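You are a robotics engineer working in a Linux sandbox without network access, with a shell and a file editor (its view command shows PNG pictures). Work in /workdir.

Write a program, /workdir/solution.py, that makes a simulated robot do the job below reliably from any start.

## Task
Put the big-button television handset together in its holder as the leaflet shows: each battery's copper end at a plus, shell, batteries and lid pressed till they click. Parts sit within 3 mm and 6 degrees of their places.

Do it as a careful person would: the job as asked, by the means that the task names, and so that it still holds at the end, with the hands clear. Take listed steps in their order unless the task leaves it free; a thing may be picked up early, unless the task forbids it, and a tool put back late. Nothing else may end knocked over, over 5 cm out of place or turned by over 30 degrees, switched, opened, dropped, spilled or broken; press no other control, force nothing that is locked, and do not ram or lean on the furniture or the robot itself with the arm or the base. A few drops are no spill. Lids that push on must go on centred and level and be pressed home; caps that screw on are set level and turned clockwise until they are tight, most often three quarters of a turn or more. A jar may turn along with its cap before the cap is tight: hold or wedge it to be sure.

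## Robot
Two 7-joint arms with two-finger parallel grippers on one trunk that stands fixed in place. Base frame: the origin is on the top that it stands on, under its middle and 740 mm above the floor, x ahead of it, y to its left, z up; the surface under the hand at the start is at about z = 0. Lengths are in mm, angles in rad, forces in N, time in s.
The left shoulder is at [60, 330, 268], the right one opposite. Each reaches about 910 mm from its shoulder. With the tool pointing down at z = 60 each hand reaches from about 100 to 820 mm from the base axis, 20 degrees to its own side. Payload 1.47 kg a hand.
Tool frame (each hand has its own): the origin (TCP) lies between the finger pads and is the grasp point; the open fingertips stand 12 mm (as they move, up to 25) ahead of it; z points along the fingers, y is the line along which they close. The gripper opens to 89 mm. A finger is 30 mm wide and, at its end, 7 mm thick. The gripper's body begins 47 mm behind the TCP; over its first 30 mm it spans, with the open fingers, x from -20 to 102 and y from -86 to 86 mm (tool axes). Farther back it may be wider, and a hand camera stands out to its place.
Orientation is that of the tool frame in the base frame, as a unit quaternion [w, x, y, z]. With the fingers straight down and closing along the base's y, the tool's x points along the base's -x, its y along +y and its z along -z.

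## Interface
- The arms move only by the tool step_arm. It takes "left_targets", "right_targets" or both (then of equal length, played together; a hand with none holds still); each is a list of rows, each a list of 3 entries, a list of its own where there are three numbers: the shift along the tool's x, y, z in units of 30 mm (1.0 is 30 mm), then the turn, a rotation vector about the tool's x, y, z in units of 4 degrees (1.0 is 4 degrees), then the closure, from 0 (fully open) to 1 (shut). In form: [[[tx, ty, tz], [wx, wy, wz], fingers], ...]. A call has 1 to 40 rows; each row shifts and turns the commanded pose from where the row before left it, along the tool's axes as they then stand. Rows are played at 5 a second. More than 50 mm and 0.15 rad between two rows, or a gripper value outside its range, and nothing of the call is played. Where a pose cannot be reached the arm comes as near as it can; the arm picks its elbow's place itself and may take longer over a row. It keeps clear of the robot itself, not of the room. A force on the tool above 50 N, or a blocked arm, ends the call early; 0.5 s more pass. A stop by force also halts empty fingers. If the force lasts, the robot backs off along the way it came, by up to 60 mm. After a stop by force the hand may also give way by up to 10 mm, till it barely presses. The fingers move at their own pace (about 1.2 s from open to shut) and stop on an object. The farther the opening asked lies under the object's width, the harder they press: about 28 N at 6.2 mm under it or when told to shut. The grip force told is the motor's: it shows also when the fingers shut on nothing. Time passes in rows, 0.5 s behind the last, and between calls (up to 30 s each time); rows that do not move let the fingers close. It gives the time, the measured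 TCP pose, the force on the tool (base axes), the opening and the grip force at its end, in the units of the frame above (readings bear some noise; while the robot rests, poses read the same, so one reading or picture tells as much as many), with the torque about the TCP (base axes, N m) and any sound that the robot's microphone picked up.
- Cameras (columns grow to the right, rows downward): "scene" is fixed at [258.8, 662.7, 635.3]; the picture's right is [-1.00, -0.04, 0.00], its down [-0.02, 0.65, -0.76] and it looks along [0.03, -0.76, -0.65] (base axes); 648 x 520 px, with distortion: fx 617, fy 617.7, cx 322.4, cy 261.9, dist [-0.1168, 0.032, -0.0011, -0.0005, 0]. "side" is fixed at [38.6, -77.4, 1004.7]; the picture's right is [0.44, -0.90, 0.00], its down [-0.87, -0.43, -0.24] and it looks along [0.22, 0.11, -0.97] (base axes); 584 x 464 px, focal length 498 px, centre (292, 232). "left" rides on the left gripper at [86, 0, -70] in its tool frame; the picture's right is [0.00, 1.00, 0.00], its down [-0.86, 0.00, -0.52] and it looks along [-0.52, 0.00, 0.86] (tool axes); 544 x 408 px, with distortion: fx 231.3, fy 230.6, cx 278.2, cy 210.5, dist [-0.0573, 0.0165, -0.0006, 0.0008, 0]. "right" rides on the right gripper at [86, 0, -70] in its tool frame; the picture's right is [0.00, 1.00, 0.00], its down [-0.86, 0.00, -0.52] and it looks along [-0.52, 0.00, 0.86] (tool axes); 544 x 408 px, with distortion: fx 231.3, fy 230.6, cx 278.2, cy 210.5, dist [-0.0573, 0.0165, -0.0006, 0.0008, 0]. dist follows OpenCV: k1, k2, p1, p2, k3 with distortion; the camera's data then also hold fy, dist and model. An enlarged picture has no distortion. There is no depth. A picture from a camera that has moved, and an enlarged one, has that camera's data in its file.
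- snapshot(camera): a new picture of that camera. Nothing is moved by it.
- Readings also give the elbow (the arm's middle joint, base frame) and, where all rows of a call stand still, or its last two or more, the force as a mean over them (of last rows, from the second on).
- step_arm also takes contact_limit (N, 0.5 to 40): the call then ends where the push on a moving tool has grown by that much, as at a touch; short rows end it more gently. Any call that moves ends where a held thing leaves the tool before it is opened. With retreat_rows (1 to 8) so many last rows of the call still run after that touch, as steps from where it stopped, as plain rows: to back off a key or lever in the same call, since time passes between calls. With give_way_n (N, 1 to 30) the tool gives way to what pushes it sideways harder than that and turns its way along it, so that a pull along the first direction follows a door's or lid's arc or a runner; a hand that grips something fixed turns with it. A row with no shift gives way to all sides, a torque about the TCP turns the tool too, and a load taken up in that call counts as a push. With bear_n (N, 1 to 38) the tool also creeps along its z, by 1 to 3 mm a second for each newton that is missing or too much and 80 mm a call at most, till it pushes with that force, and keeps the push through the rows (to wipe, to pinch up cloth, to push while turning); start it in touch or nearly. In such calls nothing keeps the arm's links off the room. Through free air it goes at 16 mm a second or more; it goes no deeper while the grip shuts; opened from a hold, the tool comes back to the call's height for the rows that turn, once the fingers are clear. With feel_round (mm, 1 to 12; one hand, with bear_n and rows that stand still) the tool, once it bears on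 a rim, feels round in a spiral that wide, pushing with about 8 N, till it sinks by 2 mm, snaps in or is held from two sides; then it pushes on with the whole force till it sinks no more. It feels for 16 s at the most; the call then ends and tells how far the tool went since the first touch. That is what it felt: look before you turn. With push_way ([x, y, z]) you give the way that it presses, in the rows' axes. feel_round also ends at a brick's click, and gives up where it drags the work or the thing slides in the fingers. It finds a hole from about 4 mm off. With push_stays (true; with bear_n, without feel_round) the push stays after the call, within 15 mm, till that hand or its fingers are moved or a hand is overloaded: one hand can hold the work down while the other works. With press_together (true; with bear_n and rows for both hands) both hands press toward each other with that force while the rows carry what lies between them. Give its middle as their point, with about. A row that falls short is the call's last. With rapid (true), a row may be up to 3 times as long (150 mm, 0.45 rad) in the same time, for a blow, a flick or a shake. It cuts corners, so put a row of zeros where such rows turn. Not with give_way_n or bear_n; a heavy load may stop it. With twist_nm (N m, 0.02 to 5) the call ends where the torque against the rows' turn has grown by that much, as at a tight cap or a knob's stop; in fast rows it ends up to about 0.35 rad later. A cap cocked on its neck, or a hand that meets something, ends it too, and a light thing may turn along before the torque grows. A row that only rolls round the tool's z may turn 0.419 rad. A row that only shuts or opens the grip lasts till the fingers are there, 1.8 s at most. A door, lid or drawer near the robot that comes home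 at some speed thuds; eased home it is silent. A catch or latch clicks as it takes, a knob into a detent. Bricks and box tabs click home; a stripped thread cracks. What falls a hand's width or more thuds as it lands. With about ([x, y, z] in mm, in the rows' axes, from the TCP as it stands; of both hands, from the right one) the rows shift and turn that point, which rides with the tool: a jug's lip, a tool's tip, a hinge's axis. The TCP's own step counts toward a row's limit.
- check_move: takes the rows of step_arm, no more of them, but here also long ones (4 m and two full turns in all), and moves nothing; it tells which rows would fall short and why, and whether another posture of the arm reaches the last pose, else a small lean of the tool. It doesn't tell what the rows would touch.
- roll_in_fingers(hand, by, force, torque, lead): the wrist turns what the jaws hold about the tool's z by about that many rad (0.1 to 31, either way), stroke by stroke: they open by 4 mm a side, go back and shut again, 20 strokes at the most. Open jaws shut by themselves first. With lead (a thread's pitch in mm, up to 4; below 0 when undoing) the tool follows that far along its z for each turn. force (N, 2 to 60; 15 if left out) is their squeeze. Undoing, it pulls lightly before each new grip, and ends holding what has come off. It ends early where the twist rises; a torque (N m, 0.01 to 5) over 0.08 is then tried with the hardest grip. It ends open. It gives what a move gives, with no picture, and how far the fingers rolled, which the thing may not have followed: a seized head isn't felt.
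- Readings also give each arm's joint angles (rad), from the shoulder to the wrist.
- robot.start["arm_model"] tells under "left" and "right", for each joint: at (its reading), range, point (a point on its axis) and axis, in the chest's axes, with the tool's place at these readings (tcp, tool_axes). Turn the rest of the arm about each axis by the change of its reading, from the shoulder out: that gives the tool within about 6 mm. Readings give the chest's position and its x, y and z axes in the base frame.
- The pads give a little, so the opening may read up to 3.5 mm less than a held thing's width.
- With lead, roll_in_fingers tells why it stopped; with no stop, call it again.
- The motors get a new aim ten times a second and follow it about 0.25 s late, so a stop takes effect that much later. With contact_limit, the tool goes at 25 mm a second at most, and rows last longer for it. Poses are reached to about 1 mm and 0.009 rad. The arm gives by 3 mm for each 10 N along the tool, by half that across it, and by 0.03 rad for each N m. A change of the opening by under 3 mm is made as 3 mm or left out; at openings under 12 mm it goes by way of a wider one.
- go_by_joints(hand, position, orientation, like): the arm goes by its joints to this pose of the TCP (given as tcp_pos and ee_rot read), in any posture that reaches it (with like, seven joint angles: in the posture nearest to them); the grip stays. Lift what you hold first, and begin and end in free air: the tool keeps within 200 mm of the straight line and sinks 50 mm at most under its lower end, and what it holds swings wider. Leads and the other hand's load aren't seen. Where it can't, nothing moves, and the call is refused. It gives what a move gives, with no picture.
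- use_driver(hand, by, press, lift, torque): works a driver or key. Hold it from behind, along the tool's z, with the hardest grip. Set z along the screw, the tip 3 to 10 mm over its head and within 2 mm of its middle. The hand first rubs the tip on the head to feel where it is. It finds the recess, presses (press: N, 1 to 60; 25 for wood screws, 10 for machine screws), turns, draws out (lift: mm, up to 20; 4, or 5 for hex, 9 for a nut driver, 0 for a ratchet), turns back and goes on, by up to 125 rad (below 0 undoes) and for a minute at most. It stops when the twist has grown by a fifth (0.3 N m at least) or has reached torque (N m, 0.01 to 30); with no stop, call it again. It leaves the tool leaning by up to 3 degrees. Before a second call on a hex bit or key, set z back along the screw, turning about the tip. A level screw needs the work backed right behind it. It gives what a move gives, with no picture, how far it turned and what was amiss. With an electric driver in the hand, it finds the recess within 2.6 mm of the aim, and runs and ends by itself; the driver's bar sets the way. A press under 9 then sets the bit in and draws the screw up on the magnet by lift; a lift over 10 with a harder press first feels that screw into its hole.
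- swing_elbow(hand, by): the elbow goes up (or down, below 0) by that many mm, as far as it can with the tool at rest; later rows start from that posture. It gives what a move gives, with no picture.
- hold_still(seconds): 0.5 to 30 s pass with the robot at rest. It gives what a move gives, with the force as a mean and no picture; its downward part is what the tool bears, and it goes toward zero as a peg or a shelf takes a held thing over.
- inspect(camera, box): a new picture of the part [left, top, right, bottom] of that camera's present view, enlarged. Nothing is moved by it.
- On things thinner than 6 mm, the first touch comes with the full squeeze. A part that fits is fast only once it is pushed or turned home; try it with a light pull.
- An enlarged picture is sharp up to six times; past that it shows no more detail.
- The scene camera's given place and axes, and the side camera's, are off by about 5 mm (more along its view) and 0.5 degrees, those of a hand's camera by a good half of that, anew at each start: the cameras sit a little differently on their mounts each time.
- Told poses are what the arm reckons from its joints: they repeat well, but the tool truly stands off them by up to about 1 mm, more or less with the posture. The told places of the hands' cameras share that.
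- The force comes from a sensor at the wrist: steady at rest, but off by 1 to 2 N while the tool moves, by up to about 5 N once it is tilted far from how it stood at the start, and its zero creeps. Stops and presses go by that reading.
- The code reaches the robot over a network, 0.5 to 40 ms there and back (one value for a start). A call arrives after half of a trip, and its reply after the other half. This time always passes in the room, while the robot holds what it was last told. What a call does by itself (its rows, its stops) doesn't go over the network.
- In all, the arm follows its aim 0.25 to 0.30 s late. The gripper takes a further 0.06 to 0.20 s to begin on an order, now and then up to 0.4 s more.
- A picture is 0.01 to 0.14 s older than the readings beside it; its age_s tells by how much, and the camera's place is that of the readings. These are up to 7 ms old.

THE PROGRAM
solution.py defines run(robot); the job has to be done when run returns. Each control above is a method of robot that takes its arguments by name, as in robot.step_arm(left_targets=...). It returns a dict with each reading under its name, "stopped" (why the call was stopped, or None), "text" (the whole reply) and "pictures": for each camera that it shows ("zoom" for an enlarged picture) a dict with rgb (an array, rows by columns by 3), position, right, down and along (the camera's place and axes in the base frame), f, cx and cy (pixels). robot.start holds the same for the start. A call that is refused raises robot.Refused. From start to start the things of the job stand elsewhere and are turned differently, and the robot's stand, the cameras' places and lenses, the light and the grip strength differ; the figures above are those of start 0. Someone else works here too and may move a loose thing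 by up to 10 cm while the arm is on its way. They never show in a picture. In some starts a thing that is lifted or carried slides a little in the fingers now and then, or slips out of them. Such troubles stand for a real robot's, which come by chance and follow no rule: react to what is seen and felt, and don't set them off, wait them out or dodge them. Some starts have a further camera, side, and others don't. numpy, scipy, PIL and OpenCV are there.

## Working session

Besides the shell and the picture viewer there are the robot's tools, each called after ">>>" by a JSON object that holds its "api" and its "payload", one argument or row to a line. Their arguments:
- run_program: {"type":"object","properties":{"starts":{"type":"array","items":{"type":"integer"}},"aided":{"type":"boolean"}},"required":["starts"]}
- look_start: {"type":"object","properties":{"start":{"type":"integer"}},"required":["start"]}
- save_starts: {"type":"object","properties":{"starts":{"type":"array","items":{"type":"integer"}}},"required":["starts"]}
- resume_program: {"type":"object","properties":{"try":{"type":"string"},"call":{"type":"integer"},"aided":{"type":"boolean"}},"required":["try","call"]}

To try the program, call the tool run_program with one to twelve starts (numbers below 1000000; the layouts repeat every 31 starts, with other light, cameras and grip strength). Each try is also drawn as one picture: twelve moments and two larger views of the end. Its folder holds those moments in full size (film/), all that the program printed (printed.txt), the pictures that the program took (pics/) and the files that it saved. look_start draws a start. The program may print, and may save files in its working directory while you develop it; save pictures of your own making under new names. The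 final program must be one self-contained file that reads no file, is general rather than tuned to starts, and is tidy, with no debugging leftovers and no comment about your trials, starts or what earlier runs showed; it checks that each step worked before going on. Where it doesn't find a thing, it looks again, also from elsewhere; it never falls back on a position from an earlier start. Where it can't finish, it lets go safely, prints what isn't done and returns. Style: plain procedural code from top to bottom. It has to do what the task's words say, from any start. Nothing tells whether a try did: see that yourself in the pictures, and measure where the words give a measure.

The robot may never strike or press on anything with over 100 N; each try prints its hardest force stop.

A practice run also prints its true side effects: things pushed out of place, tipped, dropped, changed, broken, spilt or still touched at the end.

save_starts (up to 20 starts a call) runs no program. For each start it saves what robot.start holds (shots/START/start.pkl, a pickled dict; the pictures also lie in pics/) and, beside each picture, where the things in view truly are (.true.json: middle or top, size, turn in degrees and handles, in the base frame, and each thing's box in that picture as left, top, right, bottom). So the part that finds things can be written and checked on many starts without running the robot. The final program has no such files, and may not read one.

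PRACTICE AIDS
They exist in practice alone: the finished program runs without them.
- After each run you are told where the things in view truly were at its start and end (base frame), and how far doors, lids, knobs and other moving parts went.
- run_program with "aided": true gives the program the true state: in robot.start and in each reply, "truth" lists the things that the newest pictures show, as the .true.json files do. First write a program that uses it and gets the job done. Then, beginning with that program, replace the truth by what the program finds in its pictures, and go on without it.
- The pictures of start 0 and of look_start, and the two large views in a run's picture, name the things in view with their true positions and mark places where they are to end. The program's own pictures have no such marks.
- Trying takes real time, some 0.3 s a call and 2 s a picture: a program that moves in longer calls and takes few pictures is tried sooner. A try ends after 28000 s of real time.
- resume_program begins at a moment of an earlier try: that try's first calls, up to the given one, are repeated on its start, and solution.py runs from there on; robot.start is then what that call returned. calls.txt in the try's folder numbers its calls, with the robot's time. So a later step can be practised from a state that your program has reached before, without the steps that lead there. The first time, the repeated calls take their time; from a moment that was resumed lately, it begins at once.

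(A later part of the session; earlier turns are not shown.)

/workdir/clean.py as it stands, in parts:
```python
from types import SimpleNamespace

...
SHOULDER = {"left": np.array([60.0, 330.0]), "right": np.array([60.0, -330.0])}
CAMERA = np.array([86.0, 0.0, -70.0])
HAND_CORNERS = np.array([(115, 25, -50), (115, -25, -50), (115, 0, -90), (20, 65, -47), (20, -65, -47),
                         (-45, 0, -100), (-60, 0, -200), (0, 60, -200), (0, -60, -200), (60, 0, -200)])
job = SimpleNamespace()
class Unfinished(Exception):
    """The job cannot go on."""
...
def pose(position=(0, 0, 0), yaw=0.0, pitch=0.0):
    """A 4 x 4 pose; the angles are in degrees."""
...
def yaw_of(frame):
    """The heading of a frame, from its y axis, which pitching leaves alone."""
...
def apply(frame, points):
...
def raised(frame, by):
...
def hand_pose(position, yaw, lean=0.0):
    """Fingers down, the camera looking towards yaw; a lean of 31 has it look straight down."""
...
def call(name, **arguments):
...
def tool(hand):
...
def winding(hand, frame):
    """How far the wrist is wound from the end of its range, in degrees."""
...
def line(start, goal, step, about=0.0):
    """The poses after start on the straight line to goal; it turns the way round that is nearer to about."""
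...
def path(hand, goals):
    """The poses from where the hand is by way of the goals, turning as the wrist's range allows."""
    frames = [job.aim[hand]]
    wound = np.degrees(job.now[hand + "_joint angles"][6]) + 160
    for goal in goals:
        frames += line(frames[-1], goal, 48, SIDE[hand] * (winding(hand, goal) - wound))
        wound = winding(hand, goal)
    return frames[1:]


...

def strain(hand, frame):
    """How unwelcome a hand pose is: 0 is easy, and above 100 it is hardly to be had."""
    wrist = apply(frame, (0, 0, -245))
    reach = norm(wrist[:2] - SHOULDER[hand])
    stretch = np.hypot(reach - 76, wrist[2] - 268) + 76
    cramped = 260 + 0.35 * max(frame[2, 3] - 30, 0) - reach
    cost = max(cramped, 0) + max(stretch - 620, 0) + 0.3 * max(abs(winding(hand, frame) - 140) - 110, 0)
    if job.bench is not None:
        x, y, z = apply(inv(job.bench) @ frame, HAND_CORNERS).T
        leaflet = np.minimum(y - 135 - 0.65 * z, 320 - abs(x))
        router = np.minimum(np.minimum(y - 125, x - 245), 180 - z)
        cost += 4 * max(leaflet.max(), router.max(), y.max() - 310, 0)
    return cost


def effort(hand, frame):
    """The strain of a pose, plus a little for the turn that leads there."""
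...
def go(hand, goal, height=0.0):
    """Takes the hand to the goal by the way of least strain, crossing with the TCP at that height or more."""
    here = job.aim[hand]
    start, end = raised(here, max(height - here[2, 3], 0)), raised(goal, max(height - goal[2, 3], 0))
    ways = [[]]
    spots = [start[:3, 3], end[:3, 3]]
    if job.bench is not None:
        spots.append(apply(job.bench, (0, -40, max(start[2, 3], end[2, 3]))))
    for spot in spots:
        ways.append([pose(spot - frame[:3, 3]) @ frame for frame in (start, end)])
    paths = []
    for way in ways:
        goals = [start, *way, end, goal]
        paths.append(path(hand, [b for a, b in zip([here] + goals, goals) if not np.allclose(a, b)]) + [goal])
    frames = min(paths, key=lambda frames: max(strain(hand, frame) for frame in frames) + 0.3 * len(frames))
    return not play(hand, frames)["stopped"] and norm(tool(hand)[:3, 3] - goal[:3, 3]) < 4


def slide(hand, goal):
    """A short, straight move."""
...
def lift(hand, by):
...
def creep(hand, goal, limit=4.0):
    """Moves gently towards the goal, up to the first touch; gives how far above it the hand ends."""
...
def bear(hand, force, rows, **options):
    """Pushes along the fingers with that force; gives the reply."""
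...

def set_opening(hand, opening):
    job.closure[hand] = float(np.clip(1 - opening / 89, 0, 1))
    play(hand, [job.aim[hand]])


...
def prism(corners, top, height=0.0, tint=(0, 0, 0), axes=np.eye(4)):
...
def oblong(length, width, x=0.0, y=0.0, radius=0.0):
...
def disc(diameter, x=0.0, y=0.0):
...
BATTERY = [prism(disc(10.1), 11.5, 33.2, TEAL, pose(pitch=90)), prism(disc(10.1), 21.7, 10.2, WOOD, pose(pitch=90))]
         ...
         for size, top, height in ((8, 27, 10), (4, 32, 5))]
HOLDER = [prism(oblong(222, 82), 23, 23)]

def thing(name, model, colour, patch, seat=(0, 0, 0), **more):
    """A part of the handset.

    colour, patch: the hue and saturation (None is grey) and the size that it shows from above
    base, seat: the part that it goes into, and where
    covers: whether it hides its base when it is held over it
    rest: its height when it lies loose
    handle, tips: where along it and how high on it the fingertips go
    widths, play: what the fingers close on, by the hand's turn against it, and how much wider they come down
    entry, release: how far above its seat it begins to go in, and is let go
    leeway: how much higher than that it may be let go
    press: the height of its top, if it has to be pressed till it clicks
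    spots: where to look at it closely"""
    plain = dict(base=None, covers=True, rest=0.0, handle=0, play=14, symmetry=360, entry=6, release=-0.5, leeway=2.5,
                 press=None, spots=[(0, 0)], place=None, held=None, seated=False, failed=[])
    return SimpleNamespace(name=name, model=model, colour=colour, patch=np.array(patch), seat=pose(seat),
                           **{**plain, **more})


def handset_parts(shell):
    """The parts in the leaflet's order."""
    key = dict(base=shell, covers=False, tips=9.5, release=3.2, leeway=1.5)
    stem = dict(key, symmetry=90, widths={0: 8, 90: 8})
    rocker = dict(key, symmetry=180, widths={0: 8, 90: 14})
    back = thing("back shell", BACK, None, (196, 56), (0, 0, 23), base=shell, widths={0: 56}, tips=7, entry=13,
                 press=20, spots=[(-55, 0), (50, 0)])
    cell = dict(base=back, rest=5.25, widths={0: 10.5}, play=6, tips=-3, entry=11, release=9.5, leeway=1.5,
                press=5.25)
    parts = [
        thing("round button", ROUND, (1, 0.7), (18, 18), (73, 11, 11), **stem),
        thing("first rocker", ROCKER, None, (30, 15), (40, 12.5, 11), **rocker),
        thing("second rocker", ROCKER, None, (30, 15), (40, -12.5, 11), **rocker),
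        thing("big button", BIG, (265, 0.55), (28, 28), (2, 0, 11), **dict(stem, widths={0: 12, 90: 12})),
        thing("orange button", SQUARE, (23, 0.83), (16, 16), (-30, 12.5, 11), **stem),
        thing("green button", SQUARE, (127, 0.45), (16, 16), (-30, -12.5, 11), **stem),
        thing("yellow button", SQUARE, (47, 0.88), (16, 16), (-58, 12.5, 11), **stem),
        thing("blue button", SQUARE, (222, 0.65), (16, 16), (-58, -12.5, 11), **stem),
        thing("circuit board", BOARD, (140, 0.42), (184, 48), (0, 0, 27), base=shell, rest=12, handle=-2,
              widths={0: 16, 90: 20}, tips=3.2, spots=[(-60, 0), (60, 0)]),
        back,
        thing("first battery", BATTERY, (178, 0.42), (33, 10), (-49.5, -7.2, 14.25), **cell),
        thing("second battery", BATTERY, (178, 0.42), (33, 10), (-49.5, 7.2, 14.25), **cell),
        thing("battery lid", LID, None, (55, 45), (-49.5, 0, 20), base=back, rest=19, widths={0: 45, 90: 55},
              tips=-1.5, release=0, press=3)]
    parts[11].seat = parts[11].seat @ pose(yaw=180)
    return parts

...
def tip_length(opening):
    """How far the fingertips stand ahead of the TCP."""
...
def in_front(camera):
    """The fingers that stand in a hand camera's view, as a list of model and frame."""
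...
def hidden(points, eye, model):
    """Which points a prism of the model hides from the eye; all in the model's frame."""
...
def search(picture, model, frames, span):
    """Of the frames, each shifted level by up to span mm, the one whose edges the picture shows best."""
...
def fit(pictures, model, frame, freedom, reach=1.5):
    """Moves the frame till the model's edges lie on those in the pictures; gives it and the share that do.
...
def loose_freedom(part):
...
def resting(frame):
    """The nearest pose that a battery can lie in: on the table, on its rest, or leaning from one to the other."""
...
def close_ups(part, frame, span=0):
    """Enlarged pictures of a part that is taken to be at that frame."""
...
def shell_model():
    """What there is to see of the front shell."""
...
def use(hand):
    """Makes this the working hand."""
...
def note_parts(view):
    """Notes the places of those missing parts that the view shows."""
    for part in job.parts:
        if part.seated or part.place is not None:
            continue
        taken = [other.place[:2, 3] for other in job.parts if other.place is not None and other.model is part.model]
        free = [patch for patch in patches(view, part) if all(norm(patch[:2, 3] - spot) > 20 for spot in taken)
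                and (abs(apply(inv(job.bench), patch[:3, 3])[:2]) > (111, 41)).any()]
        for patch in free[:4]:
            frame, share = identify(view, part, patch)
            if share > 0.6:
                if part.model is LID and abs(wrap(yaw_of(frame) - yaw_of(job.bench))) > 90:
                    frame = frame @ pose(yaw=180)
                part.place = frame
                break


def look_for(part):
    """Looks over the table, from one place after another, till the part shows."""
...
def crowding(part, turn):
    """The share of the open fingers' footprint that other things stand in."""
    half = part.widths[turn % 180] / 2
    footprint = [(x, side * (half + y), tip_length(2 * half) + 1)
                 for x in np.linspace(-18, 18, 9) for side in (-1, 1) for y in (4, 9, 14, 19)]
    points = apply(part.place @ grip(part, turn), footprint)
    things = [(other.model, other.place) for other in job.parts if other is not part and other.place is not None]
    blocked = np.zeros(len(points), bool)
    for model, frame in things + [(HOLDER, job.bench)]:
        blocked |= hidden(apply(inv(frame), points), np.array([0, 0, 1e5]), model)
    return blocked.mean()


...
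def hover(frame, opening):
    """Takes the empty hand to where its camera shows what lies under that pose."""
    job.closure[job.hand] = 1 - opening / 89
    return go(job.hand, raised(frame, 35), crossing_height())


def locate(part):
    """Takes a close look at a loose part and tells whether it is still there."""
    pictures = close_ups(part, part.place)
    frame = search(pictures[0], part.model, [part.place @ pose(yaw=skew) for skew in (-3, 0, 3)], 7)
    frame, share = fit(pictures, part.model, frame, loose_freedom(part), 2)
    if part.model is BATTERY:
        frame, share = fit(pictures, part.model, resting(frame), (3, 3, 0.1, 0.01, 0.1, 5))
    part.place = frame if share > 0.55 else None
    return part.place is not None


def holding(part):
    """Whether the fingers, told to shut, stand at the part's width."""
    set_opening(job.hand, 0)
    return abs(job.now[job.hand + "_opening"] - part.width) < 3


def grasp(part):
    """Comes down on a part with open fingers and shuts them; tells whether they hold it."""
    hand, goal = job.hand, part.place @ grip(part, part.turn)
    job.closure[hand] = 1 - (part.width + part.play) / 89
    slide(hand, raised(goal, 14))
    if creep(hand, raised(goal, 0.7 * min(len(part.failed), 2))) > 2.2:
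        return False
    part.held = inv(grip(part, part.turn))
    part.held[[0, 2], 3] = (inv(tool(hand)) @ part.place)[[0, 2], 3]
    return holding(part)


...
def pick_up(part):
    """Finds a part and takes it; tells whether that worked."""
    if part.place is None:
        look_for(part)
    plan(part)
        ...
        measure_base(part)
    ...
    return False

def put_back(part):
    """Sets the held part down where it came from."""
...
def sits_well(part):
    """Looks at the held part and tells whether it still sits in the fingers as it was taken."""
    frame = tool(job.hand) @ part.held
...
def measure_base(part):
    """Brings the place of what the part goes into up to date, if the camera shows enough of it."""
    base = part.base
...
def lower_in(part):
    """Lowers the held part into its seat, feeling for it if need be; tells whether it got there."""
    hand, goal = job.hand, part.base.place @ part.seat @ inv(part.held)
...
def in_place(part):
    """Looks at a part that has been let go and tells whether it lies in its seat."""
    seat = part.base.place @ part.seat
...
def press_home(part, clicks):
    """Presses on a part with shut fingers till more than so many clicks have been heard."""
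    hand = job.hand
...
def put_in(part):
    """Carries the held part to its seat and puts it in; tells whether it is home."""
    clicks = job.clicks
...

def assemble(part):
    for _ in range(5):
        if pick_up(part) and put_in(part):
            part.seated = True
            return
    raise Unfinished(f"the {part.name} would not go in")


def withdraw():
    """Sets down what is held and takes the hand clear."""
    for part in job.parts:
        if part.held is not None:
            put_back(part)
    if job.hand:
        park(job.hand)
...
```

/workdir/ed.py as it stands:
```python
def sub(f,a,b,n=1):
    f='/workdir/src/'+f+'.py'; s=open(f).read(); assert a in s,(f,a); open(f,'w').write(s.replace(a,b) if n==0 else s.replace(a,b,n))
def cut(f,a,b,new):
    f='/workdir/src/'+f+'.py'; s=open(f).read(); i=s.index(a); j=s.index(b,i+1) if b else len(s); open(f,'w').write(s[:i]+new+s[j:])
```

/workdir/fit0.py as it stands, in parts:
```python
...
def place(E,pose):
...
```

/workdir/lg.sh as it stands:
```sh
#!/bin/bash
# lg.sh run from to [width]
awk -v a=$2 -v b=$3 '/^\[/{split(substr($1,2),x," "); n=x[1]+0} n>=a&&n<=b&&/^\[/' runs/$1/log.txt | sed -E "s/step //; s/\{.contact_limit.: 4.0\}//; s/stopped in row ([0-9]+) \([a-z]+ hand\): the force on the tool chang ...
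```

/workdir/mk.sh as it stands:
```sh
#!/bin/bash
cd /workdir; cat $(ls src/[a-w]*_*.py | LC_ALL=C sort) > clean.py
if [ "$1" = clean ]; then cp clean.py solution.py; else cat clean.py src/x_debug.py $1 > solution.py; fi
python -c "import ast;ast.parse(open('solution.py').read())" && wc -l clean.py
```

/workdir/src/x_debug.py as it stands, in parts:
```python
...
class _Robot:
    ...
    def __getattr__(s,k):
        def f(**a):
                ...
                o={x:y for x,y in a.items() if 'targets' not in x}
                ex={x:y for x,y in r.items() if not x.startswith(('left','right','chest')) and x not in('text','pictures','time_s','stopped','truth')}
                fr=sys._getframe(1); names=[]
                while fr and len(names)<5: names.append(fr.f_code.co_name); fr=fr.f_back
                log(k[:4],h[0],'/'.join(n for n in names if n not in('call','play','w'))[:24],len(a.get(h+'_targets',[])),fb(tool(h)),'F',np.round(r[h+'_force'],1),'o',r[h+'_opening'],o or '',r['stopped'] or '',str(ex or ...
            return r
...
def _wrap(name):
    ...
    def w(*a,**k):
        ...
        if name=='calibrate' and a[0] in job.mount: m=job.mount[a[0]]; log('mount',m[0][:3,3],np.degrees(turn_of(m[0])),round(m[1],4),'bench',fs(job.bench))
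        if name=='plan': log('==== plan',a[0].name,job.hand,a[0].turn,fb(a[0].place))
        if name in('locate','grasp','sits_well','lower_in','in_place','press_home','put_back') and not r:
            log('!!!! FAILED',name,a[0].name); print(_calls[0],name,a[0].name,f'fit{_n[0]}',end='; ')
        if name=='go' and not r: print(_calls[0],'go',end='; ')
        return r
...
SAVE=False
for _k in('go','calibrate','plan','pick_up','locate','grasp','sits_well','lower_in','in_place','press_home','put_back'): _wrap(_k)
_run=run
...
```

>>> {"api": "resume_program", "payload": {
  "try": "013_start12",
  "call": 60
}}

```text
start 12: the program ran to its end; ended at 82 s after 12 calls; force stops 0; side effects: none; picture: runs/014_start12/film.png
truly, at the start (base frame, mm): round button middle [300.0, 325.0, 8.0], turned 81.0 degrees; rocker button middle [412.0, 204.0, 8.0], turned -167.0 degrees; rocker button middle [195.0, 433.0, 8.0], turned -100.0 degrees; big round button middle [384.0, 302.0, 8.0], turned 17.0 degrees; square button middle [211.0, 367.0, 8.0], turned -85.0 degrees; square button middle [501.0, 387.0, 8.0], turned -108.0 degrees; square button middle [258.0, 269.0, 8.0], turned -164.0 degrees; square button middle [420.0, 359.0, 8.0], turned 19.0 degrees; circuit board middle [315.0, 540.0, 17.0], turned 48.0 degrees; handset back shell middle [619.0, 450.0, 10.0], turned -177.0 degrees; copper-ended battery middle [624.0, 673.0, 5.0], turned -165.0 degrees; copper-ended battery middle [513.0, 657.0, 13.0], turned 63.0 degrees; battery lid middle [456.0, 687.0, 18.0], turned 63.0 degrees; handset leaflet middle [210.0, 670.0, 133.0], turned 45.0 degrees; ribbed rest middle [315.0, 540.0, 6.0], turned 48.0 degrees; handset front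 shell middle [414.0, 492.0, 24.0], turned 45.0 degrees
truly, at the end (base frame, mm): round button middle [457.0, 551.0, 19.0], turned 136.0 degrees; rocker button middle [433.0, 529.0, 19.0], turned -135.0 degrees; rocker button middle [195.0, 433.0, 8.0], turned -100.0 degrees; big round button middle [384.0, 302.0, 8.0], turned 17.0 degrees; square button middle [211.0, 367.0, 8.0], turned -85.0 degrees; square button middle [501.0, 387.0, 8.0], turned -108.0 degrees; square button middle [258.0, 269.0, 8.0], turned -164.0 degrees; square button middle [420.0, 359.0, 8.0], turned 19.0 degrees; circuit board middle [315.0, 540.0, 17.0], turned 48.0 degrees; handset back shell middle [619.0, 450.0, 10.0], turned -177.0 degrees; copper-ended battery middle [624.0, 673.0, 5.0], turned -165.0 degrees; copper-ended battery middle [513.0, 657.0, 13.0], turned 63.0 degrees; battery lid middle [456.0, 687.0, 18.0], turned 63.0 degrees; ribbed rest middle [315.0, 540.0, 6.0], turned 48.0 degrees; handset leaflet middle [210.0, 670.0, 133.0], turned 45.0 degrees; handset front shell middle [413.0, 492.0, 24.0], turned 45.0 degrees
start (40.08,12.42,81.12 y179.91 t0.1,0.0) elbow [-289.  113.  555.] [-0.48  0.09 -0.01  2.41  0.    0.64  0.3 ]
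swung (40.01,12.35,81.12 y179.91 t0.1,0.0) elbow [-289.  113.  555.] [-0.48  0.09 -0.01  2.41  0.    0.64  0.3 ]
None int angles: [0.051, -0.845, -0.949, 2.152, -0.651, 1.571, -2.002]
right_elbow: [-136.9, -383.2, 484.9]
chest position: [0.0, 0.1, 267.9]
chest axes: [[1.0, 0.0, 0.0], [0.0, 1.0, 0.0], [0.0, 0.0, 1.0]]
None (39.52,12.57,91.22 y179.91 t0.1,0.0) elbow [-296.  115.  557.] [-0.48  0.06 -0.01  2.4   0.    0.67  0.3 ]
None (6.60,27.20,90.02 y172.33 t0.3,-0.0) elbow [-325.  124.  563.] [-0.49 -0.04 -0.02  2.53  0.    0.65  0.15]
None (-27.81,41.35,89.12 y163.95 t-0.1,-0.0) elbow [-357.  135.  566.] [-0.48 -0.15 -0.03  2.66 -0.01  0.64  0.  ]
None (-60.45,55.84,88.62 y156.33 t-0.0,0.0) elbow [-392.  142.  564.] [-0.54 -0.27  0.01  2.78  0.    0.64 -0.16]
None (-95.07,69.63,88.12 y148.66 t-0.0,0.0) elbow [-432.  156.  557.] [-0.52 -0.42 -0.02  2.9  -0.02  0.66 -0.3 ]
None (-128.62,84.62,86.72 y140.61 t0.0,-0.1) elbow [-477.  170.  541.] [-0.52 -0.58 -0.06  3.01 -0.06  0.72 -0.43]
None (-161.76,98.76,85.92 y132.93 t0.1,-0.1) elbow [-532.  186.  509.] [-0.53 -0.81 -0.11  3.12 -0.11  0.82 -0.57]
stopped in row 1 (left hand):  (-188.31,117.20,85.72 y128.46 t-0.8,0.2) elbow [-561.  281.  437.] [-0.28 -1.11 -0.62  3.17 -0.63  1.1  -0.37]
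rest (-188.38,117.13,85.72 y128.46 t-0.8,0.2) elbow [-561.  281.  437.] [-0.28 -1.11 -0.62  3.17 -0.63  1.1  -0.37]
```

```bash
cd /workdir && cat > src/g_work.py <<'E'

# ---------------------------------------------------------------- taking parts

def grip(part, turn, lean=0):
    """The hand's pose in the frame of a part that it holds, turned and leaning that far against it."""
    fingertips = hand_pose((part.handle, 0, part.tips + 0.06 * abs(lean)), turn, lean)
    return fingertips @ pose((0, 0, -tip_length(part.widths[turn % 180])))


def surroundings(part):
    """The models and frames of the things that stand about a part."""
    things = [(other.model, other.place) for other in job.parts if other is not part and other.place is not None]
    if part.model is BATTERY and 12.5 < part.place[2, 3] < 14:
        things.append((PEGS, part.place))
    return things + [(HOLDER, job.bench)]


def covered(points, things):
    """The share of the points that lie in or under one of the things."""
    return np.any([hidden(apply(inv(frame), points), apply(inv(frame), (0, 0, 1e5)), model)
                   for model, frame in things], 0).mean()


def crowding(part, turn):
    """The share of the open fingers' footprint that other things stand in."""
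    half = part.widths[turn % 180] / 2
    footprint = [(x, side * (half + y), tip_length(2 * half) + 1)
                 for x in np.linspace(-18, 18, 9) for side in (-1, 1) for y in (3, 8, 13, 18)]
    return covered(apply(part.place @ grip(part, turn), footprint), surroundings(part))


def best_way(part):
    """The best hand, turn and lean for taking a part and, where it fits several ways round, the best seat."""
    options = []
    seats = [part.seat @ pose(yaw=way) for way in range(0, 360, part.symmetry)]
    for turn in [turn + half for turn in part.widths for half in (0, 180)]:
        crowded = 500 * crowding(part, turn) + 30 * sum((turn - failed[1]) % 180 == 0 for failed in part.failed)
        for hand, lean, seat in product(job.mount, (0, 22, -22) if part.rest < 6 else (0,), seats):
            start, end = part.place @ grip(part, turn, lean), part.base.place @ seat @ grip(part, turn)
            cost = (effort(hand, start) + strain(hand, end) + 0.08 * abs(winding(hand, start) - winding(hand, end))
                    + crowded + 60 * (hand != job.hand) + 4 * abs(lean) + 50 * part.failed.count((hand, turn)))
            options.append((cost, hand, turn, lean, seat))
    return min(options, key=lambda option: option[0])[1:]


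def plan(part):
    hand, part.turn, part.lean, part.seat = best_way(part)
    part.grip, part.width = grip(part, part.turn, part.lean), part.widths[part.turn % 180]
    use(hand)


def hover(frame, opening):
    """Takes the empty hand to where its camera shows what lies under that pose."""
    job.closure[job.hand] = 1 - opening / 89
    return go(job.hand, raised(frame, 35), CROSSING)


def locate(part):
    """Takes a close look at a loose part and tells whether it is still there."""
    pictures = close_ups(part, part.place)
    frame = search(pictures[0], part.model, [part.place @ pose(yaw=skew) for skew in (-3, 0, 3)], 7)
    frame, share = fit(pictures, part.model, frame, loose_freedom(part), 2)
    if part.model is BATTERY:
        frame, share = fit(pictures, part.model, resting(frame), (3, 3, 0.1, 0.01, 0.1, 5))
    part.place = frame if share > 0.5 else None
    return part.place is not None


def holding(part):
    """Whether the fingers, told to shut, stand at the part's width."""
    set_opening(job.hand, 0)
    return abs(job.now[job.hand + "_opening"] - part.width) < 3


def grasp(part):
    """Comes down on a part with open fingers and shuts them; tells whether they hold it."""
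    hand, goal = job.hand, part.place @ part.grip
    job.closure[hand] = 1 - (part.width + part.play) / 89
    slide(hand, raised(goal, 14))
    if creep(hand, goal) > part.shallow:
        return False
    part.held = inv(part.grip)
    part.held[[0, 2], 3] = (inv(tool(hand)) @ part.place)[[0, 2], 3]
    return holding(part)


def let_go(part):
    set_opening(job.hand, max(job.now[job.hand + "_opening"], part.width) + 8)
    part.held = None
    lift(job.hand, 30)


def pick_up(part):
    """Finds a part and takes it; tells whether that worked."""
    if part.place is None:
        look_for(part)
    plan(part)
    if part.covers and hover(part.base.place @ part.seat @ grip(part, part.turn), 60):
        measure_base(part)
    if hover(part.place @ part.grip, part.width + 20):
        if not locate(part) or crowding(part, part.turn) > crowding(part, best_way(part)[1]) + 0.05:
            return False
        if grasp(part):
            return True
        let_go(part)
    part.failed.append((job.hand, part.turn))
    return False


def set_down(part, place):
    """Sets the held part down at that place; if it has been lost, it is to be looked for."""
    goal = place @ inv(part.held)
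    if holding(part):
        go(job.hand, raised(goal, 15), CROSSING)
    if holding(part):
        creep(job.hand, raised(goal, -1))
        part.place = pose(tool(job.hand)[:3, 3] - goal[:3, 3]) @ place
    else:
        part.place = None
    let_go(part)


def free_spot(part):
    """A place on the bare table where the part is easy to take."""
    def cost(frame):
        room = [apply(frame, (*corner, 1)) for size in (0.5, 1) for corner in disc(size * (part.patch[0] + 60))]
        return (1000 * covered(room, surroundings(part)) + strain(job.hand, frame @ part.grip)
                + strain(job.hand, frame @ grip(part, part.turn)) + 0.05 * norm(frame[:2, 3] - part.place[:2, 3]))

    spots = [apply(job.bench, (x, y, part.rest)) for x in range(-200, 61, 20) for y in range(-200, 41, 20)]
    return min((pose(spot, yaw_of(part.place)) for spot in spots), key=cost)


# ---------------------------------------------------------------- putting parts in

def sits_well(part):
    """Looks at the held part and tells whether it still sits in the fingers as it was taken."""
    frame = tool(job.hand) @ part.held
    along, across = np.roll((2, 0.4), part.turn % 180 // 90)
    seen, share = fit(close_ups(part, frame), part.model, frame, (along, across, 0.1, 0.2, 0.2, 0.2), 2)
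    return share > 0.3 and norm(seen[:3, 3] - frame[:3, 3]) < 1.8


def measure_base(part):
    """Brings the place of what the part goes into up to date, if the camera shows enough of it."""
    base = part.base
    pictures = close_ups(part, base.place @ part.seat, 120)
    for picture in pictures:
        picture.in_front += [(other.model, other.place) for other in job.parts if other.seated and other.base is base]
        if part.held is not None:
            picture.in_front.append((part.model, tool(job.hand) @ part.held))
    model = shell_model() if base is job.shell else base.model
    frame, share = fit(pictures, model, base.place, (1.5, 1.5, 0.3, 0.02, 0.02, 0.4), 2)
    if share > 0.4:
        base.place = frame


def lower_in(part):
    """Lowers the held part into its seat, feeling for it if need be; tells whether it got there."""
    hand, goal = job.hand, part.base.place @ part.seat @ inv(part.held)
    slide(hand, raised(goal, part.entry + 2))
    if creep(hand, raised(goal, part.release)) > part.leeway:
        bear(hand, 6, 5, feel_round=3)
    return tool(hand)[2, 3] - goal[2, 3] - part.release < part.leeway


def in_place(part):
    """Looks at a part that has been let go and tells whether it lies in its seat."""
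    seat = part.base.place @ part.seat
    hover(seat @ part.grip, part.width + 24)
    part.place, share = fit(close_ups(part, seat), part.model, seat, (2, 2, 0.3, 0.3, 0.3, 3), 2.5)
    error = inv(seat) @ part.place
    return share > (0.4 if part.press else 0.6) and norm(error[:3, 3]) < 2.8 and abs(yaw_of(error)) < 4.5


def press_home(part, clicks):
    """Presses on a part with shut fingers till more than so many clicks have been heard."""
    hand = job.hand
    top = min((hand_pose(apply(part.place, (0, 0, part.press + 24.3)), yaw_of(part.place) + turn)
               for turn in (0, 180)), key=lambda frame: effort(hand, frame))
    set_opening(hand, 0)
    go(hand, raised(top, 12))
    creep(hand, raised(top, -2))
    for force in (12, 22, 30, 38):
        bear(hand, force, 8)
        if job.clicks > clicks:
            break
    lift(hand, 30)
    return job.clicks > clicks


def put_in(part):
    """Carries the held part to its seat and puts it in; tells whether it is home."""
    clicks = job.clicks
    above = raised(part.base.place @ part.seat, part.entry + 5) @ inv(part.held)
    if not (go(job.hand, above, CROSSING) and sits_well(part)):
        set_down(part, part.place)
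        return False
    if not part.covers:
        measure_base(part)
    if not lower_in(part):
        lift(job.hand, 15)
        set_down(part, part.place)
        return False
    let_go(part)
    if not in_place(part):
        return False
    return part.press is None or (press_home(part, clicks) and in_place(part))
E
python - <<'E'
from ed import *
sub('a_head','from types','from itertools import product\nfrom types')
sub('a_head','HAND_CORNERS =','CROSSING = 78\nHAND_CORNERS =')
sub('bb_models','HOLDER = ','PEGS = [prism(oblong(5, 4, x, y), 0, 5) for x in (-13, 13) for y in (-8, 8)]\nHOLDER = ')
sub('bb_models','play=14, symmetry=360, entry=6, release=-0.5, leeway=2.5,\n                 press','play=14, shallow=2.2, symmetry=360, entry=6,\n                 release=-0.5, leeway=3, press')
sub('bb_models','''    handle, tips: where along it and how high on it the fingertips go
''','''    handle, tips, shallow: where along it and how high on it the fingertips go, and how much higher they may stay
''')
sub('bb_models','tips=9.5, release','tips=9.5, shallow=3.3, release')
sub('bb_models','widths={0: 10.5}, play=6, tips=-3, entry=11, release=9.5, leeway=1.5,\n                press','widths={0: 10.5, 90: 44}, play=7, tips=-3, shallow=1.6, entry=11,\n                release=9.5, leeway=1.5, press')
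sub('bb_models','tips=-1.5, release=0, press=3','tips=-0.7, shallow=1.6, release=0, leeway=3.4, press=3')
sub('b_motion','frames += line(frames[-1], goal, 48,','frames += line(frames[-1], goal, 24 if job.closure[hand] == 1 else 48,')
sub('b_motion','''    cost = max(cramped, 0) + max''','''    cost = max(cramped, 0) * (3 if by_the_wall(SHOULDER[hand], 300) else 1) + max''')
sub('b_motion','def strain(','''def by_the_wall(point, within):
    """Whether a point is that near to the wall behind the leaflet."""
    return job.bench is not None and apply(inv(job.bench), (*point[:2], 0))[1] > 345 - within


def strain(''')
sub('b_motion','''    here = job.aim[hand]
    start, end''','''    if by_the_wall(job.now[hand + "_elbow"], 200):
        call("swing_elbow", hand=hand, by=200)
    here = job.aim[hand]
    start, end''')
cut('h_main','def assemble','def withdraw','''def assemble(part):
    """Takes a part and puts it in; one that could only be had at a slant is first set down in the clear."""
    for _ in range(8):
        if not pick_up(part):
            continue
        if part.lean:
            set_down(part, free_spot(part))
        elif put_in(part):
            part.seated = True
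            return
    raise Unfinished(f"the {part.name} would not go in")


''')
sub('h_main','put_back(part)','set_down(part, part.place)')
sub('h_main','''        for part in job.parts:
            assemble(part)''','''        for part in job.parts:
            if not part.seated:
                assemble(part)''')
sub('x_debug',",'put_back') and not r",") and not r")
sub('x_debug',",'put_back'): _wrap",",'set_down'): _wrap")
sub('x_debug',"        if name=='go' and not r: print(_calls[0],'go',end='; ')","        if name=='go' and not r: print(_calls[0],'go',str(job.now['stopped']).split('): ')[-1][:22],end='; ')\n        if name=='set_down': print(_calls[0],'set_down',a[0].name,end='; ')")
sub('x_debug',"a[0].turn,fb","a[0].turn,a[0].lean,fb")
sub('x_debug',"not x.startswith(('left','right','chest'))","not x.startswith(('left','right','chest','head','stop'))")
sub('x_debug',"'o',r[h+'_opening'],","'o',r[h+'_opening'],f\"E{apply(inv(job.bench),r[h+'_elbow'])[1]:.0f}\" if job.bench is not None and by_the_wall(r[h+'_elbow'],250) else '',")
sub('x_debug',"r['stopped'] or '',","(r['stopped'] or '').split('; the comm')[0],")
E
./mk.sh
```

```text
981 clean.py
```

>>> {"api": "run_program", "payload": {
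  "starts": [12,9,10,14]
}}

```text
start 12: the program ran to its end; ended at 507 s after 401 calls; force stops 0; side effects: none; picture: runs/015_start12/film.png
truly, at the start (base frame, mm): round button middle [300.0, 325.0, 8.0], turned 81.0 degrees; rocker button middle [412.0, 204.0, 8.0], turned -167.0 degrees; rocker button middle [195.0, 433.0, 8.0], turned -100.0 degrees; big round button middle [384.0, 302.0, 8.0], turned 17.0 degrees; square button middle [211.0, 367.0, 8.0], turned -85.0 degrees; square button middle [501.0, 387.0, 8.0], turned -108.0 degrees; square button middle [258.0, 269.0, 8.0], turned -164.0 degrees; square button middle [420.0, 359.0, 8.0], turned 19.0 degrees; circuit board middle [315.0, 540.0, 17.0], turned 48.0 degrees; handset back shell middle [619.0, 450.0, 10.0], turned -177.0 degrees; copper-ended battery middle [624.0, 673.0, 5.0], turned -165.0 degrees; copper-ended battery middle [513.0, 657.0, 13.0], turned 63.0 degrees; battery lid middle [456.0, 687.0, 18.0], turned 63.0 degrees; handset leaflet middle [210.0, 670.0, 133.0], turned 45.0 degrees; ribbed rest middle [315.0, 540.0, 6.0], turned 48.0 degrees; handset front shell middle [414.0, 492.0, 24.0], turned 45.0 degrees
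truly, at the end (base frame, mm): round button middle [458.0, 551.0, 19.0], turned 134.0 degrees; rocker button middle [451.0, 512.0, 19.0], turned -135.0 degrees; big round button middle [415.0, 493.0, 19.0], turned 45.0 degrees; square button middle [383.0, 480.0, 19.0], turned -45.0 degrees; square button middle [401.0, 462.0, 19.0], turned -134.0 degrees; square button middle [364.0, 460.0, 19.0], turned -135.0 degrees; square button middle [381.0, 443.0, 19.0], turned 45.0 degrees; circuit board middle [413.0, 492.0, 32.0], turned 45.0 degrees; handset back shell middle [414.0, 492.0, 33.0], turned 46.0 degrees; copper-ended battery middle [384.0, 452.0, 37.0], turned 45.0 degrees; copper-ended battery middle [374.0, 462.0, 37.0], turned -135.0 degrees; battery lid middle [379.0, 458.0, 44.0], turned 46.0 degrees
85 set_down second rocker; 127 set_down orange button; 166 set_down yellow button; 245 locate first battery fit72; 311 locate battery lid fit90; 323 locate battery lid fit94; 335 locate battery lid fit98; 346 locate battery lid fit102; 356 locate battery lid fit106; 366 locate battery lid fit110; 376 locate battery lid fit114; 399 in_place battery lid fit120; Stopped: the battery lid would not go in. Not fitted: battery lid

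start 9: the program ran to its end; ended at 416 s after 303 calls; force stops 0; side effects: none; picture: runs/015_start9/film.png
truly, at the start (base frame, mm): round button middle [406.0, 141.0, 8.0], turned -125.0 degrees; rocker button middle [227.0, 164.0, 8.0], turned 42.0 degrees; rocker button middle [277.0, 129.0, 8.0], turned -32.0 degrees; big round button middle [452.0, 65.0, 8.0], turned -114.0 degrees; square button middle [440.0, 210.0, 8.0], turned 95.0 degrees; square button middle [252.0, 74.0, 8.0], turned -79.0 degrees; square button middle [385.0, 101.0, 8.0], turned -82.0 degrees; square button middle [344.0, 114.0, 8.0], turned 160.0 degrees; circuit board middle [449.0, -94.0, 17.0], turned -84.0 degrees; handset back shell middle [176.0, -35.0, 10.0], turned -24.0 degrees; copper-ended battery middle [168.0, -246.0, 5.0], turned -106.0 degrees; copper-ended battery middle [294.0, -228.0, 13.0], turned -90.0 degrees; battery lid middle [360.0, -216.0, 18.0], turned -97.0 degrees; handset front shell middle [355.0, -40.0, 24.0], turned -90.0 degrees; ribbed rest middle [449.0, -94.0, 6.0], turned -84.0 degrees; battery rest middle [310.0, -210.0, 9.0], turned -97.0 degrees
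truly, at the end (base frame, mm): round button middle [365.0, -114.0, 19.0], turned 179.0 degrees; rocker button middle [342.0, -81.0, 19.0], turned 90.0 degrees; rocker button middle [367.0, -80.0, 19.0], turned -90.0 degrees; big round button middle [354.0, -42.0, 19.0], turned -90.0 degrees; square button middle [367.0, -10.0, 19.0], turned 89.0 degrees; square button middle [342.0, -10.0, 19.0], turned -90.0 degrees; square button middle [367.0, 18.0, 19.0], turned -90.0 degrees; square button middle [342.0, 18.0, 19.0], turned -180.0 degrees; circuit board middle [354.0, -41.0, 32.0], turned -90.0 degrees; handset back shell middle [354.0, -41.0, 33.0], turned -90.0 degrees; copper-ended battery middle [361.0, 8.0, 37.0], turned 91.0 degrees; copper-ended battery middle [347.0, 8.0, 37.0], turned -90.0 degrees; battery lid middle [354.0, -13.0, 47.0], turned -90.0 degrees; network plug middle [410.0, -523.0, 7.0], turned -90.0 degrees; video lead middle [293.0, -405.0, 3.0]; video plug middle [407.0, -457.0, 6.0], turned -90.0 degrees
280 lower_in battery lid fit88; 283 go the held thing left th; 286 set_down battery lid; Stopped: the battery lid was not found. Not fitted: battery lid

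start 10: the program ran to its end; ended at 388 s after 289 calls; force stops 0; side effects: none; picture: runs/015_start10/film.png
truly, at the start (base frame, mm): round button middle [346.0, 118.0, 8.0], turned -113.0 degrees; rocker button middle [222.0, 160.0, 8.0], turned -161.0 degrees; rocker button middle [434.0, 254.0, 8.0], turned 134.0 degrees; big round button middle [288.0, 128.0, 8.0], turned -87.0 degrees; square button middle [443.0, 201.0, 8.0], turned 90.0 degrees; square button middle [287.0, 86.0, 8.0], turned 41.0 degrees; square button middle [343.0, 260.0, 8.0], turned -17.0 degrees; square button middle [370.0, 162.0, 8.0], turned 175.0 degrees; circuit board middle [449.0, -56.0, 17.0], turned -95.0 degrees; handset back shell middle [216.0, -51.0, 10.0], turned -63.0 degrees; copper-ended battery middle [263.0, -238.0, 13.0], turned -96.0 degrees; copper-ended battery middle [312.0, -180.0, 5.0], turned -166.0 degrees; battery lid middle [372.0, -249.0, 18.0], turned -96.0 degrees; handset leaflet middle [609.0, -55.0, 133.0], turned -90.0 degrees; ribbed rest middle [449.0, -56.0, 6.0], turned -95.0 degrees; handset front shell middle [355.0, -40.0, 24.0], turned -90.0 degrees
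truly, at the end (base frame, mm): round button middle [366.0, -113.0, 19.0], turned -178.0 degrees; rocker button middle [368.0, -80.0, 19.0], turned -90.0 degrees; rocker button middle [342.0, -80.0, 19.0], turned 90.0 degrees; big round button middle [355.0, -43.0, 19.0], turned -89.0 degrees; square button middle [367.0, -10.0, 19.0], turned 90.0 degrees; square button middle [342.0, -10.0, 19.0], turned 0.0 degrees; square button middle [367.0, 18.0, 19.0], turned -90.0 degrees; square button middle [342.0, 17.0, 19.0], turned -180.0 degrees; circuit board middle [355.0, -40.0, 32.0], turned -90.0 degrees; handset back shell middle [355.0, -40.0, 33.0], turned -90.0 degrees; copper-ended battery middle [262.0, -239.0, 13.0], turned -95.0 degrees; copper-ended battery middle [312.0, -180.0, 5.0], turned -166.0 degrees; battery lid middle [371.0, -250.0, 18.0], turned -95.0 degrees; network plug middle [410.0, -523.0, 7.0], turned -90.0 degrees; video lead middle [294.0, -405.0, 3.0]
208 lower_in back shell fit68; 215 set_down back shell; 221 locate back shell fit70; 256 go None; 259 go None; 262 go None; 266 go None; 269 go None; 272 go None; 277 locate first battery fit85; 286 grasp first battery fit89; Stopped: the first battery would not go in. Not fitted: first battery, second battery, battery lid

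start 14: the program ran to its end; ended at 90 s after 84 calls; force stops 0; side effects: none; picture: runs/015_start14/film.png
truly, at the start (base frame, mm): round button middle [339.0, 78.0, 8.0], turned -100.0 degrees; rocker button middle [73.0, -13.0, 8.0], turned 102.0 degrees; rocker button middle [378.0, 99.0, 8.0], turned 108.0 degrees; big round button middle [282.0, 107.0, 8.0], turned -55.0 degrees; square button middle [519.0, 143.0, 8.0], turned 141.0 degrees; square button middle [228.0, -56.0, 8.0], turned 175.0 degrees; square button middle [172.0, 63.0, 8.0], turned -81.0 degrees; square button middle [402.0, 40.0, 8.0], turned -172.0 degrees; circuit board middle [419.0, -149.0, 17.0], turned -90.0 degrees; handset back shell middle [69.0, -108.0, 10.0], turned 4.0 degrees; copper-ended battery middle [201.0, -258.0, 13.0], turned 61.0 degrees; copper-ended battery middle [176.0, -343.0, 5.0], turned -27.0 degrees; battery lid middle [332.0, -259.0, 18.0], turned -83.0 degrees; router middle [524.0, -388.0, 80.0], turned -90.0 degrees; handset leaflet middle [570.0, -110.0, 133.0], turned -94.0 degrees; video plug middle [358.0, -403.0, 6.0], turned -90.0 degrees
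truly, at the end (base frame, mm): round button middle [316.0, -163.0, 19.0], turned -90.0 degrees; rocker button middle [73.0, -13.0, 8.0], turned 102.0 degrees; rocker button middle [378.0, 99.0, 8.0], turned 108.0 degrees; big round button middle [282.0, 107.0, 8.0], turned -55.0 degrees; square button middle [519.0, 143.0, 8.0], turned 141.0 degrees; square button middle [228.0, -56.0, 8.0], turned 175.0 degrees; square button middle [172.0, 63.0, 8.0], turned -81.0 degrees; square button middle [402.0, 40.0, 8.0], turned -172.0 degrees; circuit board middle [419.0, -149.0, 17.0], turned -90.0 degrees; handset back shell middle [69.0, -108.0, 10.0], turned 4.0 degrees; copper-ended battery middle [201.0, -258.0, 13.0], turned 61.0 degrees; copper-ended battery middle [176.0, -343.0, 5.0], turned -27.0 degrees; battery lid middle [332.0, -259.0, 18.0], turned -83.0 degrees; network plug middle [360.0, -573.0, 7.0], turned -90.0 degrees; video lead middle [244.0, -455.0, 3.0]; video plug middle [358.0, -507.0, 6.0], turned -90.0 degrees
63 locate first rocker fit29; 64 go None; 77 go None; 78 go None; 79 go None; 80 go None; 81 go None; 82 go None; 83 go None; Stopped: the first rocker would not go in. Not fitted: first rocker, second rocker, big button, orange button, green button, yellow button, blue button, circuit board, back shell, first battery, second battery, battery lid
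```

```bash
cd /workdir && grep -h "LID" runs/015_start12/log.txt | awk '{printf "%s %s| ",$4,$6}'; echo; ./lg.sh 015_start9 273 284 190 | grep -v "GO FAIL"; echo; ./lg.sh 015_start10 199 222 190 | grep -v "slide\|set_op"; echo;  ./lg.sh 015_start10 253 289 230 | grep "plan\|FAIL\|locate\|creep" | cut -c1-200
```

```text
identify 0.82| locate 0.47| identify 0.21| identify 0.77| locate 0.36| identify 0.19| identify 0.82| locate 0.34| identify 0.17| identify 0.85| locate 0.31| identify 0.21| identify 0.78| locate 0.30| identify 0.20| identify 0.81| locate 0.46| identify 0.21| identify 0.82| locate 0.44| identify 0.19| identify 0.86| locate 0.54| sits_well 0.42| in_place 0.24| 
[273 368s] l slide/grasp 3 (175.30,4.24,54.30 y-97.16 t0.1,0.1) F [0.3 0.7 0.9] o 68.9 
[274 371s] l creep/grasp 9 (176.20,4.24,39.70 y-97.16 t0.1,0.1) F [0.4 1. 1.1] o 68.9 
[275 373s] l set_opening/holding/gras 1 (176.20,4.34,40.00 y-97.16 t0.1,0.1) F [0.4 0.5 0.8] o 55.1 
[276 376s] l go/put_in 14 (-49.20,-0.05,74.40 y-89.71 t-0.3,-0.3) F [0.4 0.2 0.6] o 54.9 
[277 376s] fit#88 sits_well LID 0.49 (-49.38,0.12,53.80 y0.26 t-0.3,-0.3) d (-0.05,0.46,-0.02 y-0.03 t0.0,0.1)
[278 377s] l slide/lower_in 2 (-49.30,0.25,71.50 y-89.82 t-0.0,0.1) F [0.1 0.6 0.6] o 54.9 
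[279 379s] l creep/lower_in 6 (-49.70,0.25,66.90 y-89.82 t-0.0,0.1) F [0.2 0.3 1.7] o 54.9 TOUCH 5
[280 385s] l bear/lower_in 5 (-48.31,-1.66,67.00 y-89.36 t0.8,-0.1) F [2.3 0.9 1.1] o 54.9 {'bear_n': 6, 'feel_round': 3} stopped in row 5 (left hand): it sank and bears again, or is held fr
[280 385s] !!!! FAILED lower_in battery lid
[281 386s] l slide/lift/put_in 3 (-48.21,-2.16,81.70 y-89.25 t0.8,-0.1) F [0.2 0. 0.4] o 54.9 
[282 387s] l set_opening/holding/set_ 1 (-48.31,-2.06,81.60 y-89.25 t0.8,-0.1) F [0.2 0.1 0.5] o 54.9 
[283 388s] l go/set_down 12 (13.20,-0.61,80.40 y-91.66 t0.5,-0.4) F [-0.3 0.7 0.3] o 12.5 stopped in row 3 (left hand): the held thing left the tool 
[284 389s] l set_opening/holding/set_ 1 (13.00,-0.71,80.50 y-91.66 t0.5,-0.4) F [0.1 0.6 0.3] o 0.0 

[199 232s] fit#67 locate BACK 0.96 (10.25,-139.79,-0.49 y26.99 t-0.0,0.0) d (-0.35,-0.03,-0.43 y0.14 t0.0,-0.0)
[201 236s] l creep/grasp 8 (10.55,-139.61,28.63 y-152.74 t-0.1,0.1) F [-0.1 0.5 -0.2] o 70.1 
[203 241s] l go/put_in 11 (-0.99,-1.59,69.83 y-179.66 t0.1,-0.2) F [-0.2 0.3 -0.6] o 55.9 
[205 241s] fit#68 sits_well BACK 0.41 (0.30,-1.08,40.71 y0.26 t0.1,0.2) d (1.56,0.38,-0.00 y-0.08 t0.0,-0.0)
[207 243s] l creep/lower_in 9 (-0.99,-1.49,62.13 y179.77 t0.2,-0.2) F [-0.1 0.3 -0.8] o 55.9 TOUCH 5
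[208 261s] l bear/lower_in 5 (-0.38,-0.69,59.23 y179.77 t-0.2,0.0) F [-0.5 1.3 6.2] o 55.9 {'bear_n': 6, 'feel_round': 3} {'the left tool went since the first touch': [0.4, -0.1, -0.3]}
[208 261s] !!!! FAILED lower_in back shell
[211 265s] l go/set_down 10 (11.35,-140.11,43.43 y-152.84 t-0.2,-0.0) F [ 0. 0.5 -0.7] o 55.9 
[213 268s] l creep/set_down 9 (11.45,-139.61,35.13 y-152.84 t-0.2,-0.0) F [ 0. 0.7 -0.1] o 55.9 TOUCH 7
[215 270s] ==== plan back shell left 180 0 (11.17,-139.75,6.01 y26.99 t-0.0,0.0)
[216 272s] l go/hover 6 (-0.48,-0.89,87.23 y-179.90 t0.2,-0.3) F [ 0.1 0.3 -0.6] o 60.5 
[218 272s] fit#69 measure_base shell 0.53 (-1.31,-1.39,-0.21 y0.05 t-0.0,-0.0) d (-0.44,0.39,-0.02 y-0.07 t-0.0,-0.0)
[219 274s] l go/hover 6 (11.25,-140.11,69.13 y-153.41 t0.1,-0.1) F [ 0. 0.4 -0.4] o 76.3 
[221 274s] fit#70 locate BACK 0.29 (18.63,-134.72,5.74 y26.85 t0.1,0.0) d (0.31,-0.39,-0.27 y-0.13 t0.1,0.0)
[221 274s] !!!! FAILED locate back shell
[222 277s] l go/look_for 10 (0.39,-104.60,254.23 y-90.30 t-0.1,0.0) F [ 0. 0.3 -0.6] o 88.8 

[253 318s] ==== plan first battery left 270 0 (141.98,-42.52,0.88 y-80.74 t11.2,-0.3)
[256 324s] GO FAILED left (141.45,-38.56,55.99 y-170.67 t-0.3,11.2) at (100.38,-31.71,81.23 y-153.49 t0.0,9.2) [ 3.05 -1.38 -1.58 1.83 -1.26 1.42 0.62] [351.1, 302.7, 323.0] time_s: 324.4
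[256 324s] ==== plan first battery left 180 0 (141.98,-42.52,0.88 y-80.74 t11.2,-0.3)
[259 329s] GO FAILED left (141.41,-38.21,57.75 y99.26 t11.2,0.3) at (100.28,-31.81,80.83 y116.35 t8.6,0.1) [ 3.06 -1.31 -1.62 1.83 -1.21 1.37 -0.97] [347.0, 300.0, 339.9] time_s: 328.9
[259 329s] ==== plan first battery left 90 0 (141.98,-42.52,0.88 y-80.74 t11.2,-0.3)
[262 333s] GO FAILED left (141.45,-38.56,55.99 y9.33 t0.3,-11.2) at (100.48,-30.81,80.73 y26.53 t0.3,-9.2) [ 3.06 -1.37 -1.59 1.82 -1.24 1.41 -2.53] [349.9, 300.9, 327.1] time_s: 333.4
[262 333s] ==== plan first battery left 0 0 (141.98,-42.52,0.88 y-80.74 t11.2,-0.3)
[266 346s] GO FAILED left (141.41,-38.21,57.75 y-80.74 t-11.2,-0.3) at (99.68,-31.51,80.93 y-62.96 t-8.6,-0.5) [ 3.06 -1.33 -1.61 1.83 -1.22 1.39 2.19] [348.0, 300.0, 336.1] time_s: 346.3
[266 346s] ==== plan first battery left 270 0 (141.98,-42.52,0.88 y-80.74 t11.2,-0.3)
[269 351s] GO FAILED left (141.45,-38.56,55.99 y-170.67 t-0.3,11.2) at (100.98,-31.71,81.03 y-153.31 t-0.3,8.8) [ 3.06 -1.41 -1.56 1.82 -1.28 1.46 0.63] [351.8, 300.1, 314.9] time_s: 350.8
[269 351s] ==== plan first battery left 180 0 (141.98,-42.52,0.88 y-80.74 t11.2,-0.3)
[272 355s] GO FAILED left (141.41,-38.21,57.75 y99.26 t11.2,0.3) at (101.38,-31.01,81.63 y116.35 t8.9,0.1) [ 3.06 -1.34 -1.61 1.82 -1.22 1.39 -0.97] [349.0, 300.1, 334.1] time_s: 355.3
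[273 362s] ==== plan first battery right 90 0 (141.98,-42.52,0.88 y-80.74 t11.2,-0.3)
[277 369s] fit#84 locate BATTERY 0.60 (141.82,-42.74,2.64 y-83.81 t10.3,0.3) d (-0.41,-0.95,1.88 y-0.14 t-0.9,0.0)
[277 369s] fit#85 locate BATTERY 0.19 (142.39,-42.21,8.79 y-85.13 t10.3,0.2) d (-0.48,0.63,0.00 y-1.34 t0.0,0.0)
[277 369s] !!!! FAILED locate first battery
[280 373s] ==== plan first battery right 90 0 (140.66,-42.26,4.25 y-77.35 t2.9,-0.0)
[284 378s] fit#88 locate BATTERY 0.78 (140.52,-41.71,3.55 y-76.17 t0.5,-0.0) d (-0.40,0.83,-0.69 y1.17 t-2.4,0.0)
[284 378s] fit#89 locate BATTERY 0.67 (139.33,-41.70,5.08 y-75.77 t-0.0,-0.0) d (-0.30,-1.15,-0.00 y0.40 t-0.0,-0.0)
[286 381s] r creep/grasp 9 (139.37,-41.06,27.63 y14.31 t-0.0,0.0) F [-0.2 -0.1 -0.2] o 50.9 TOUCH 9
[286 381s] !!!! FAILED grasp first battery
```

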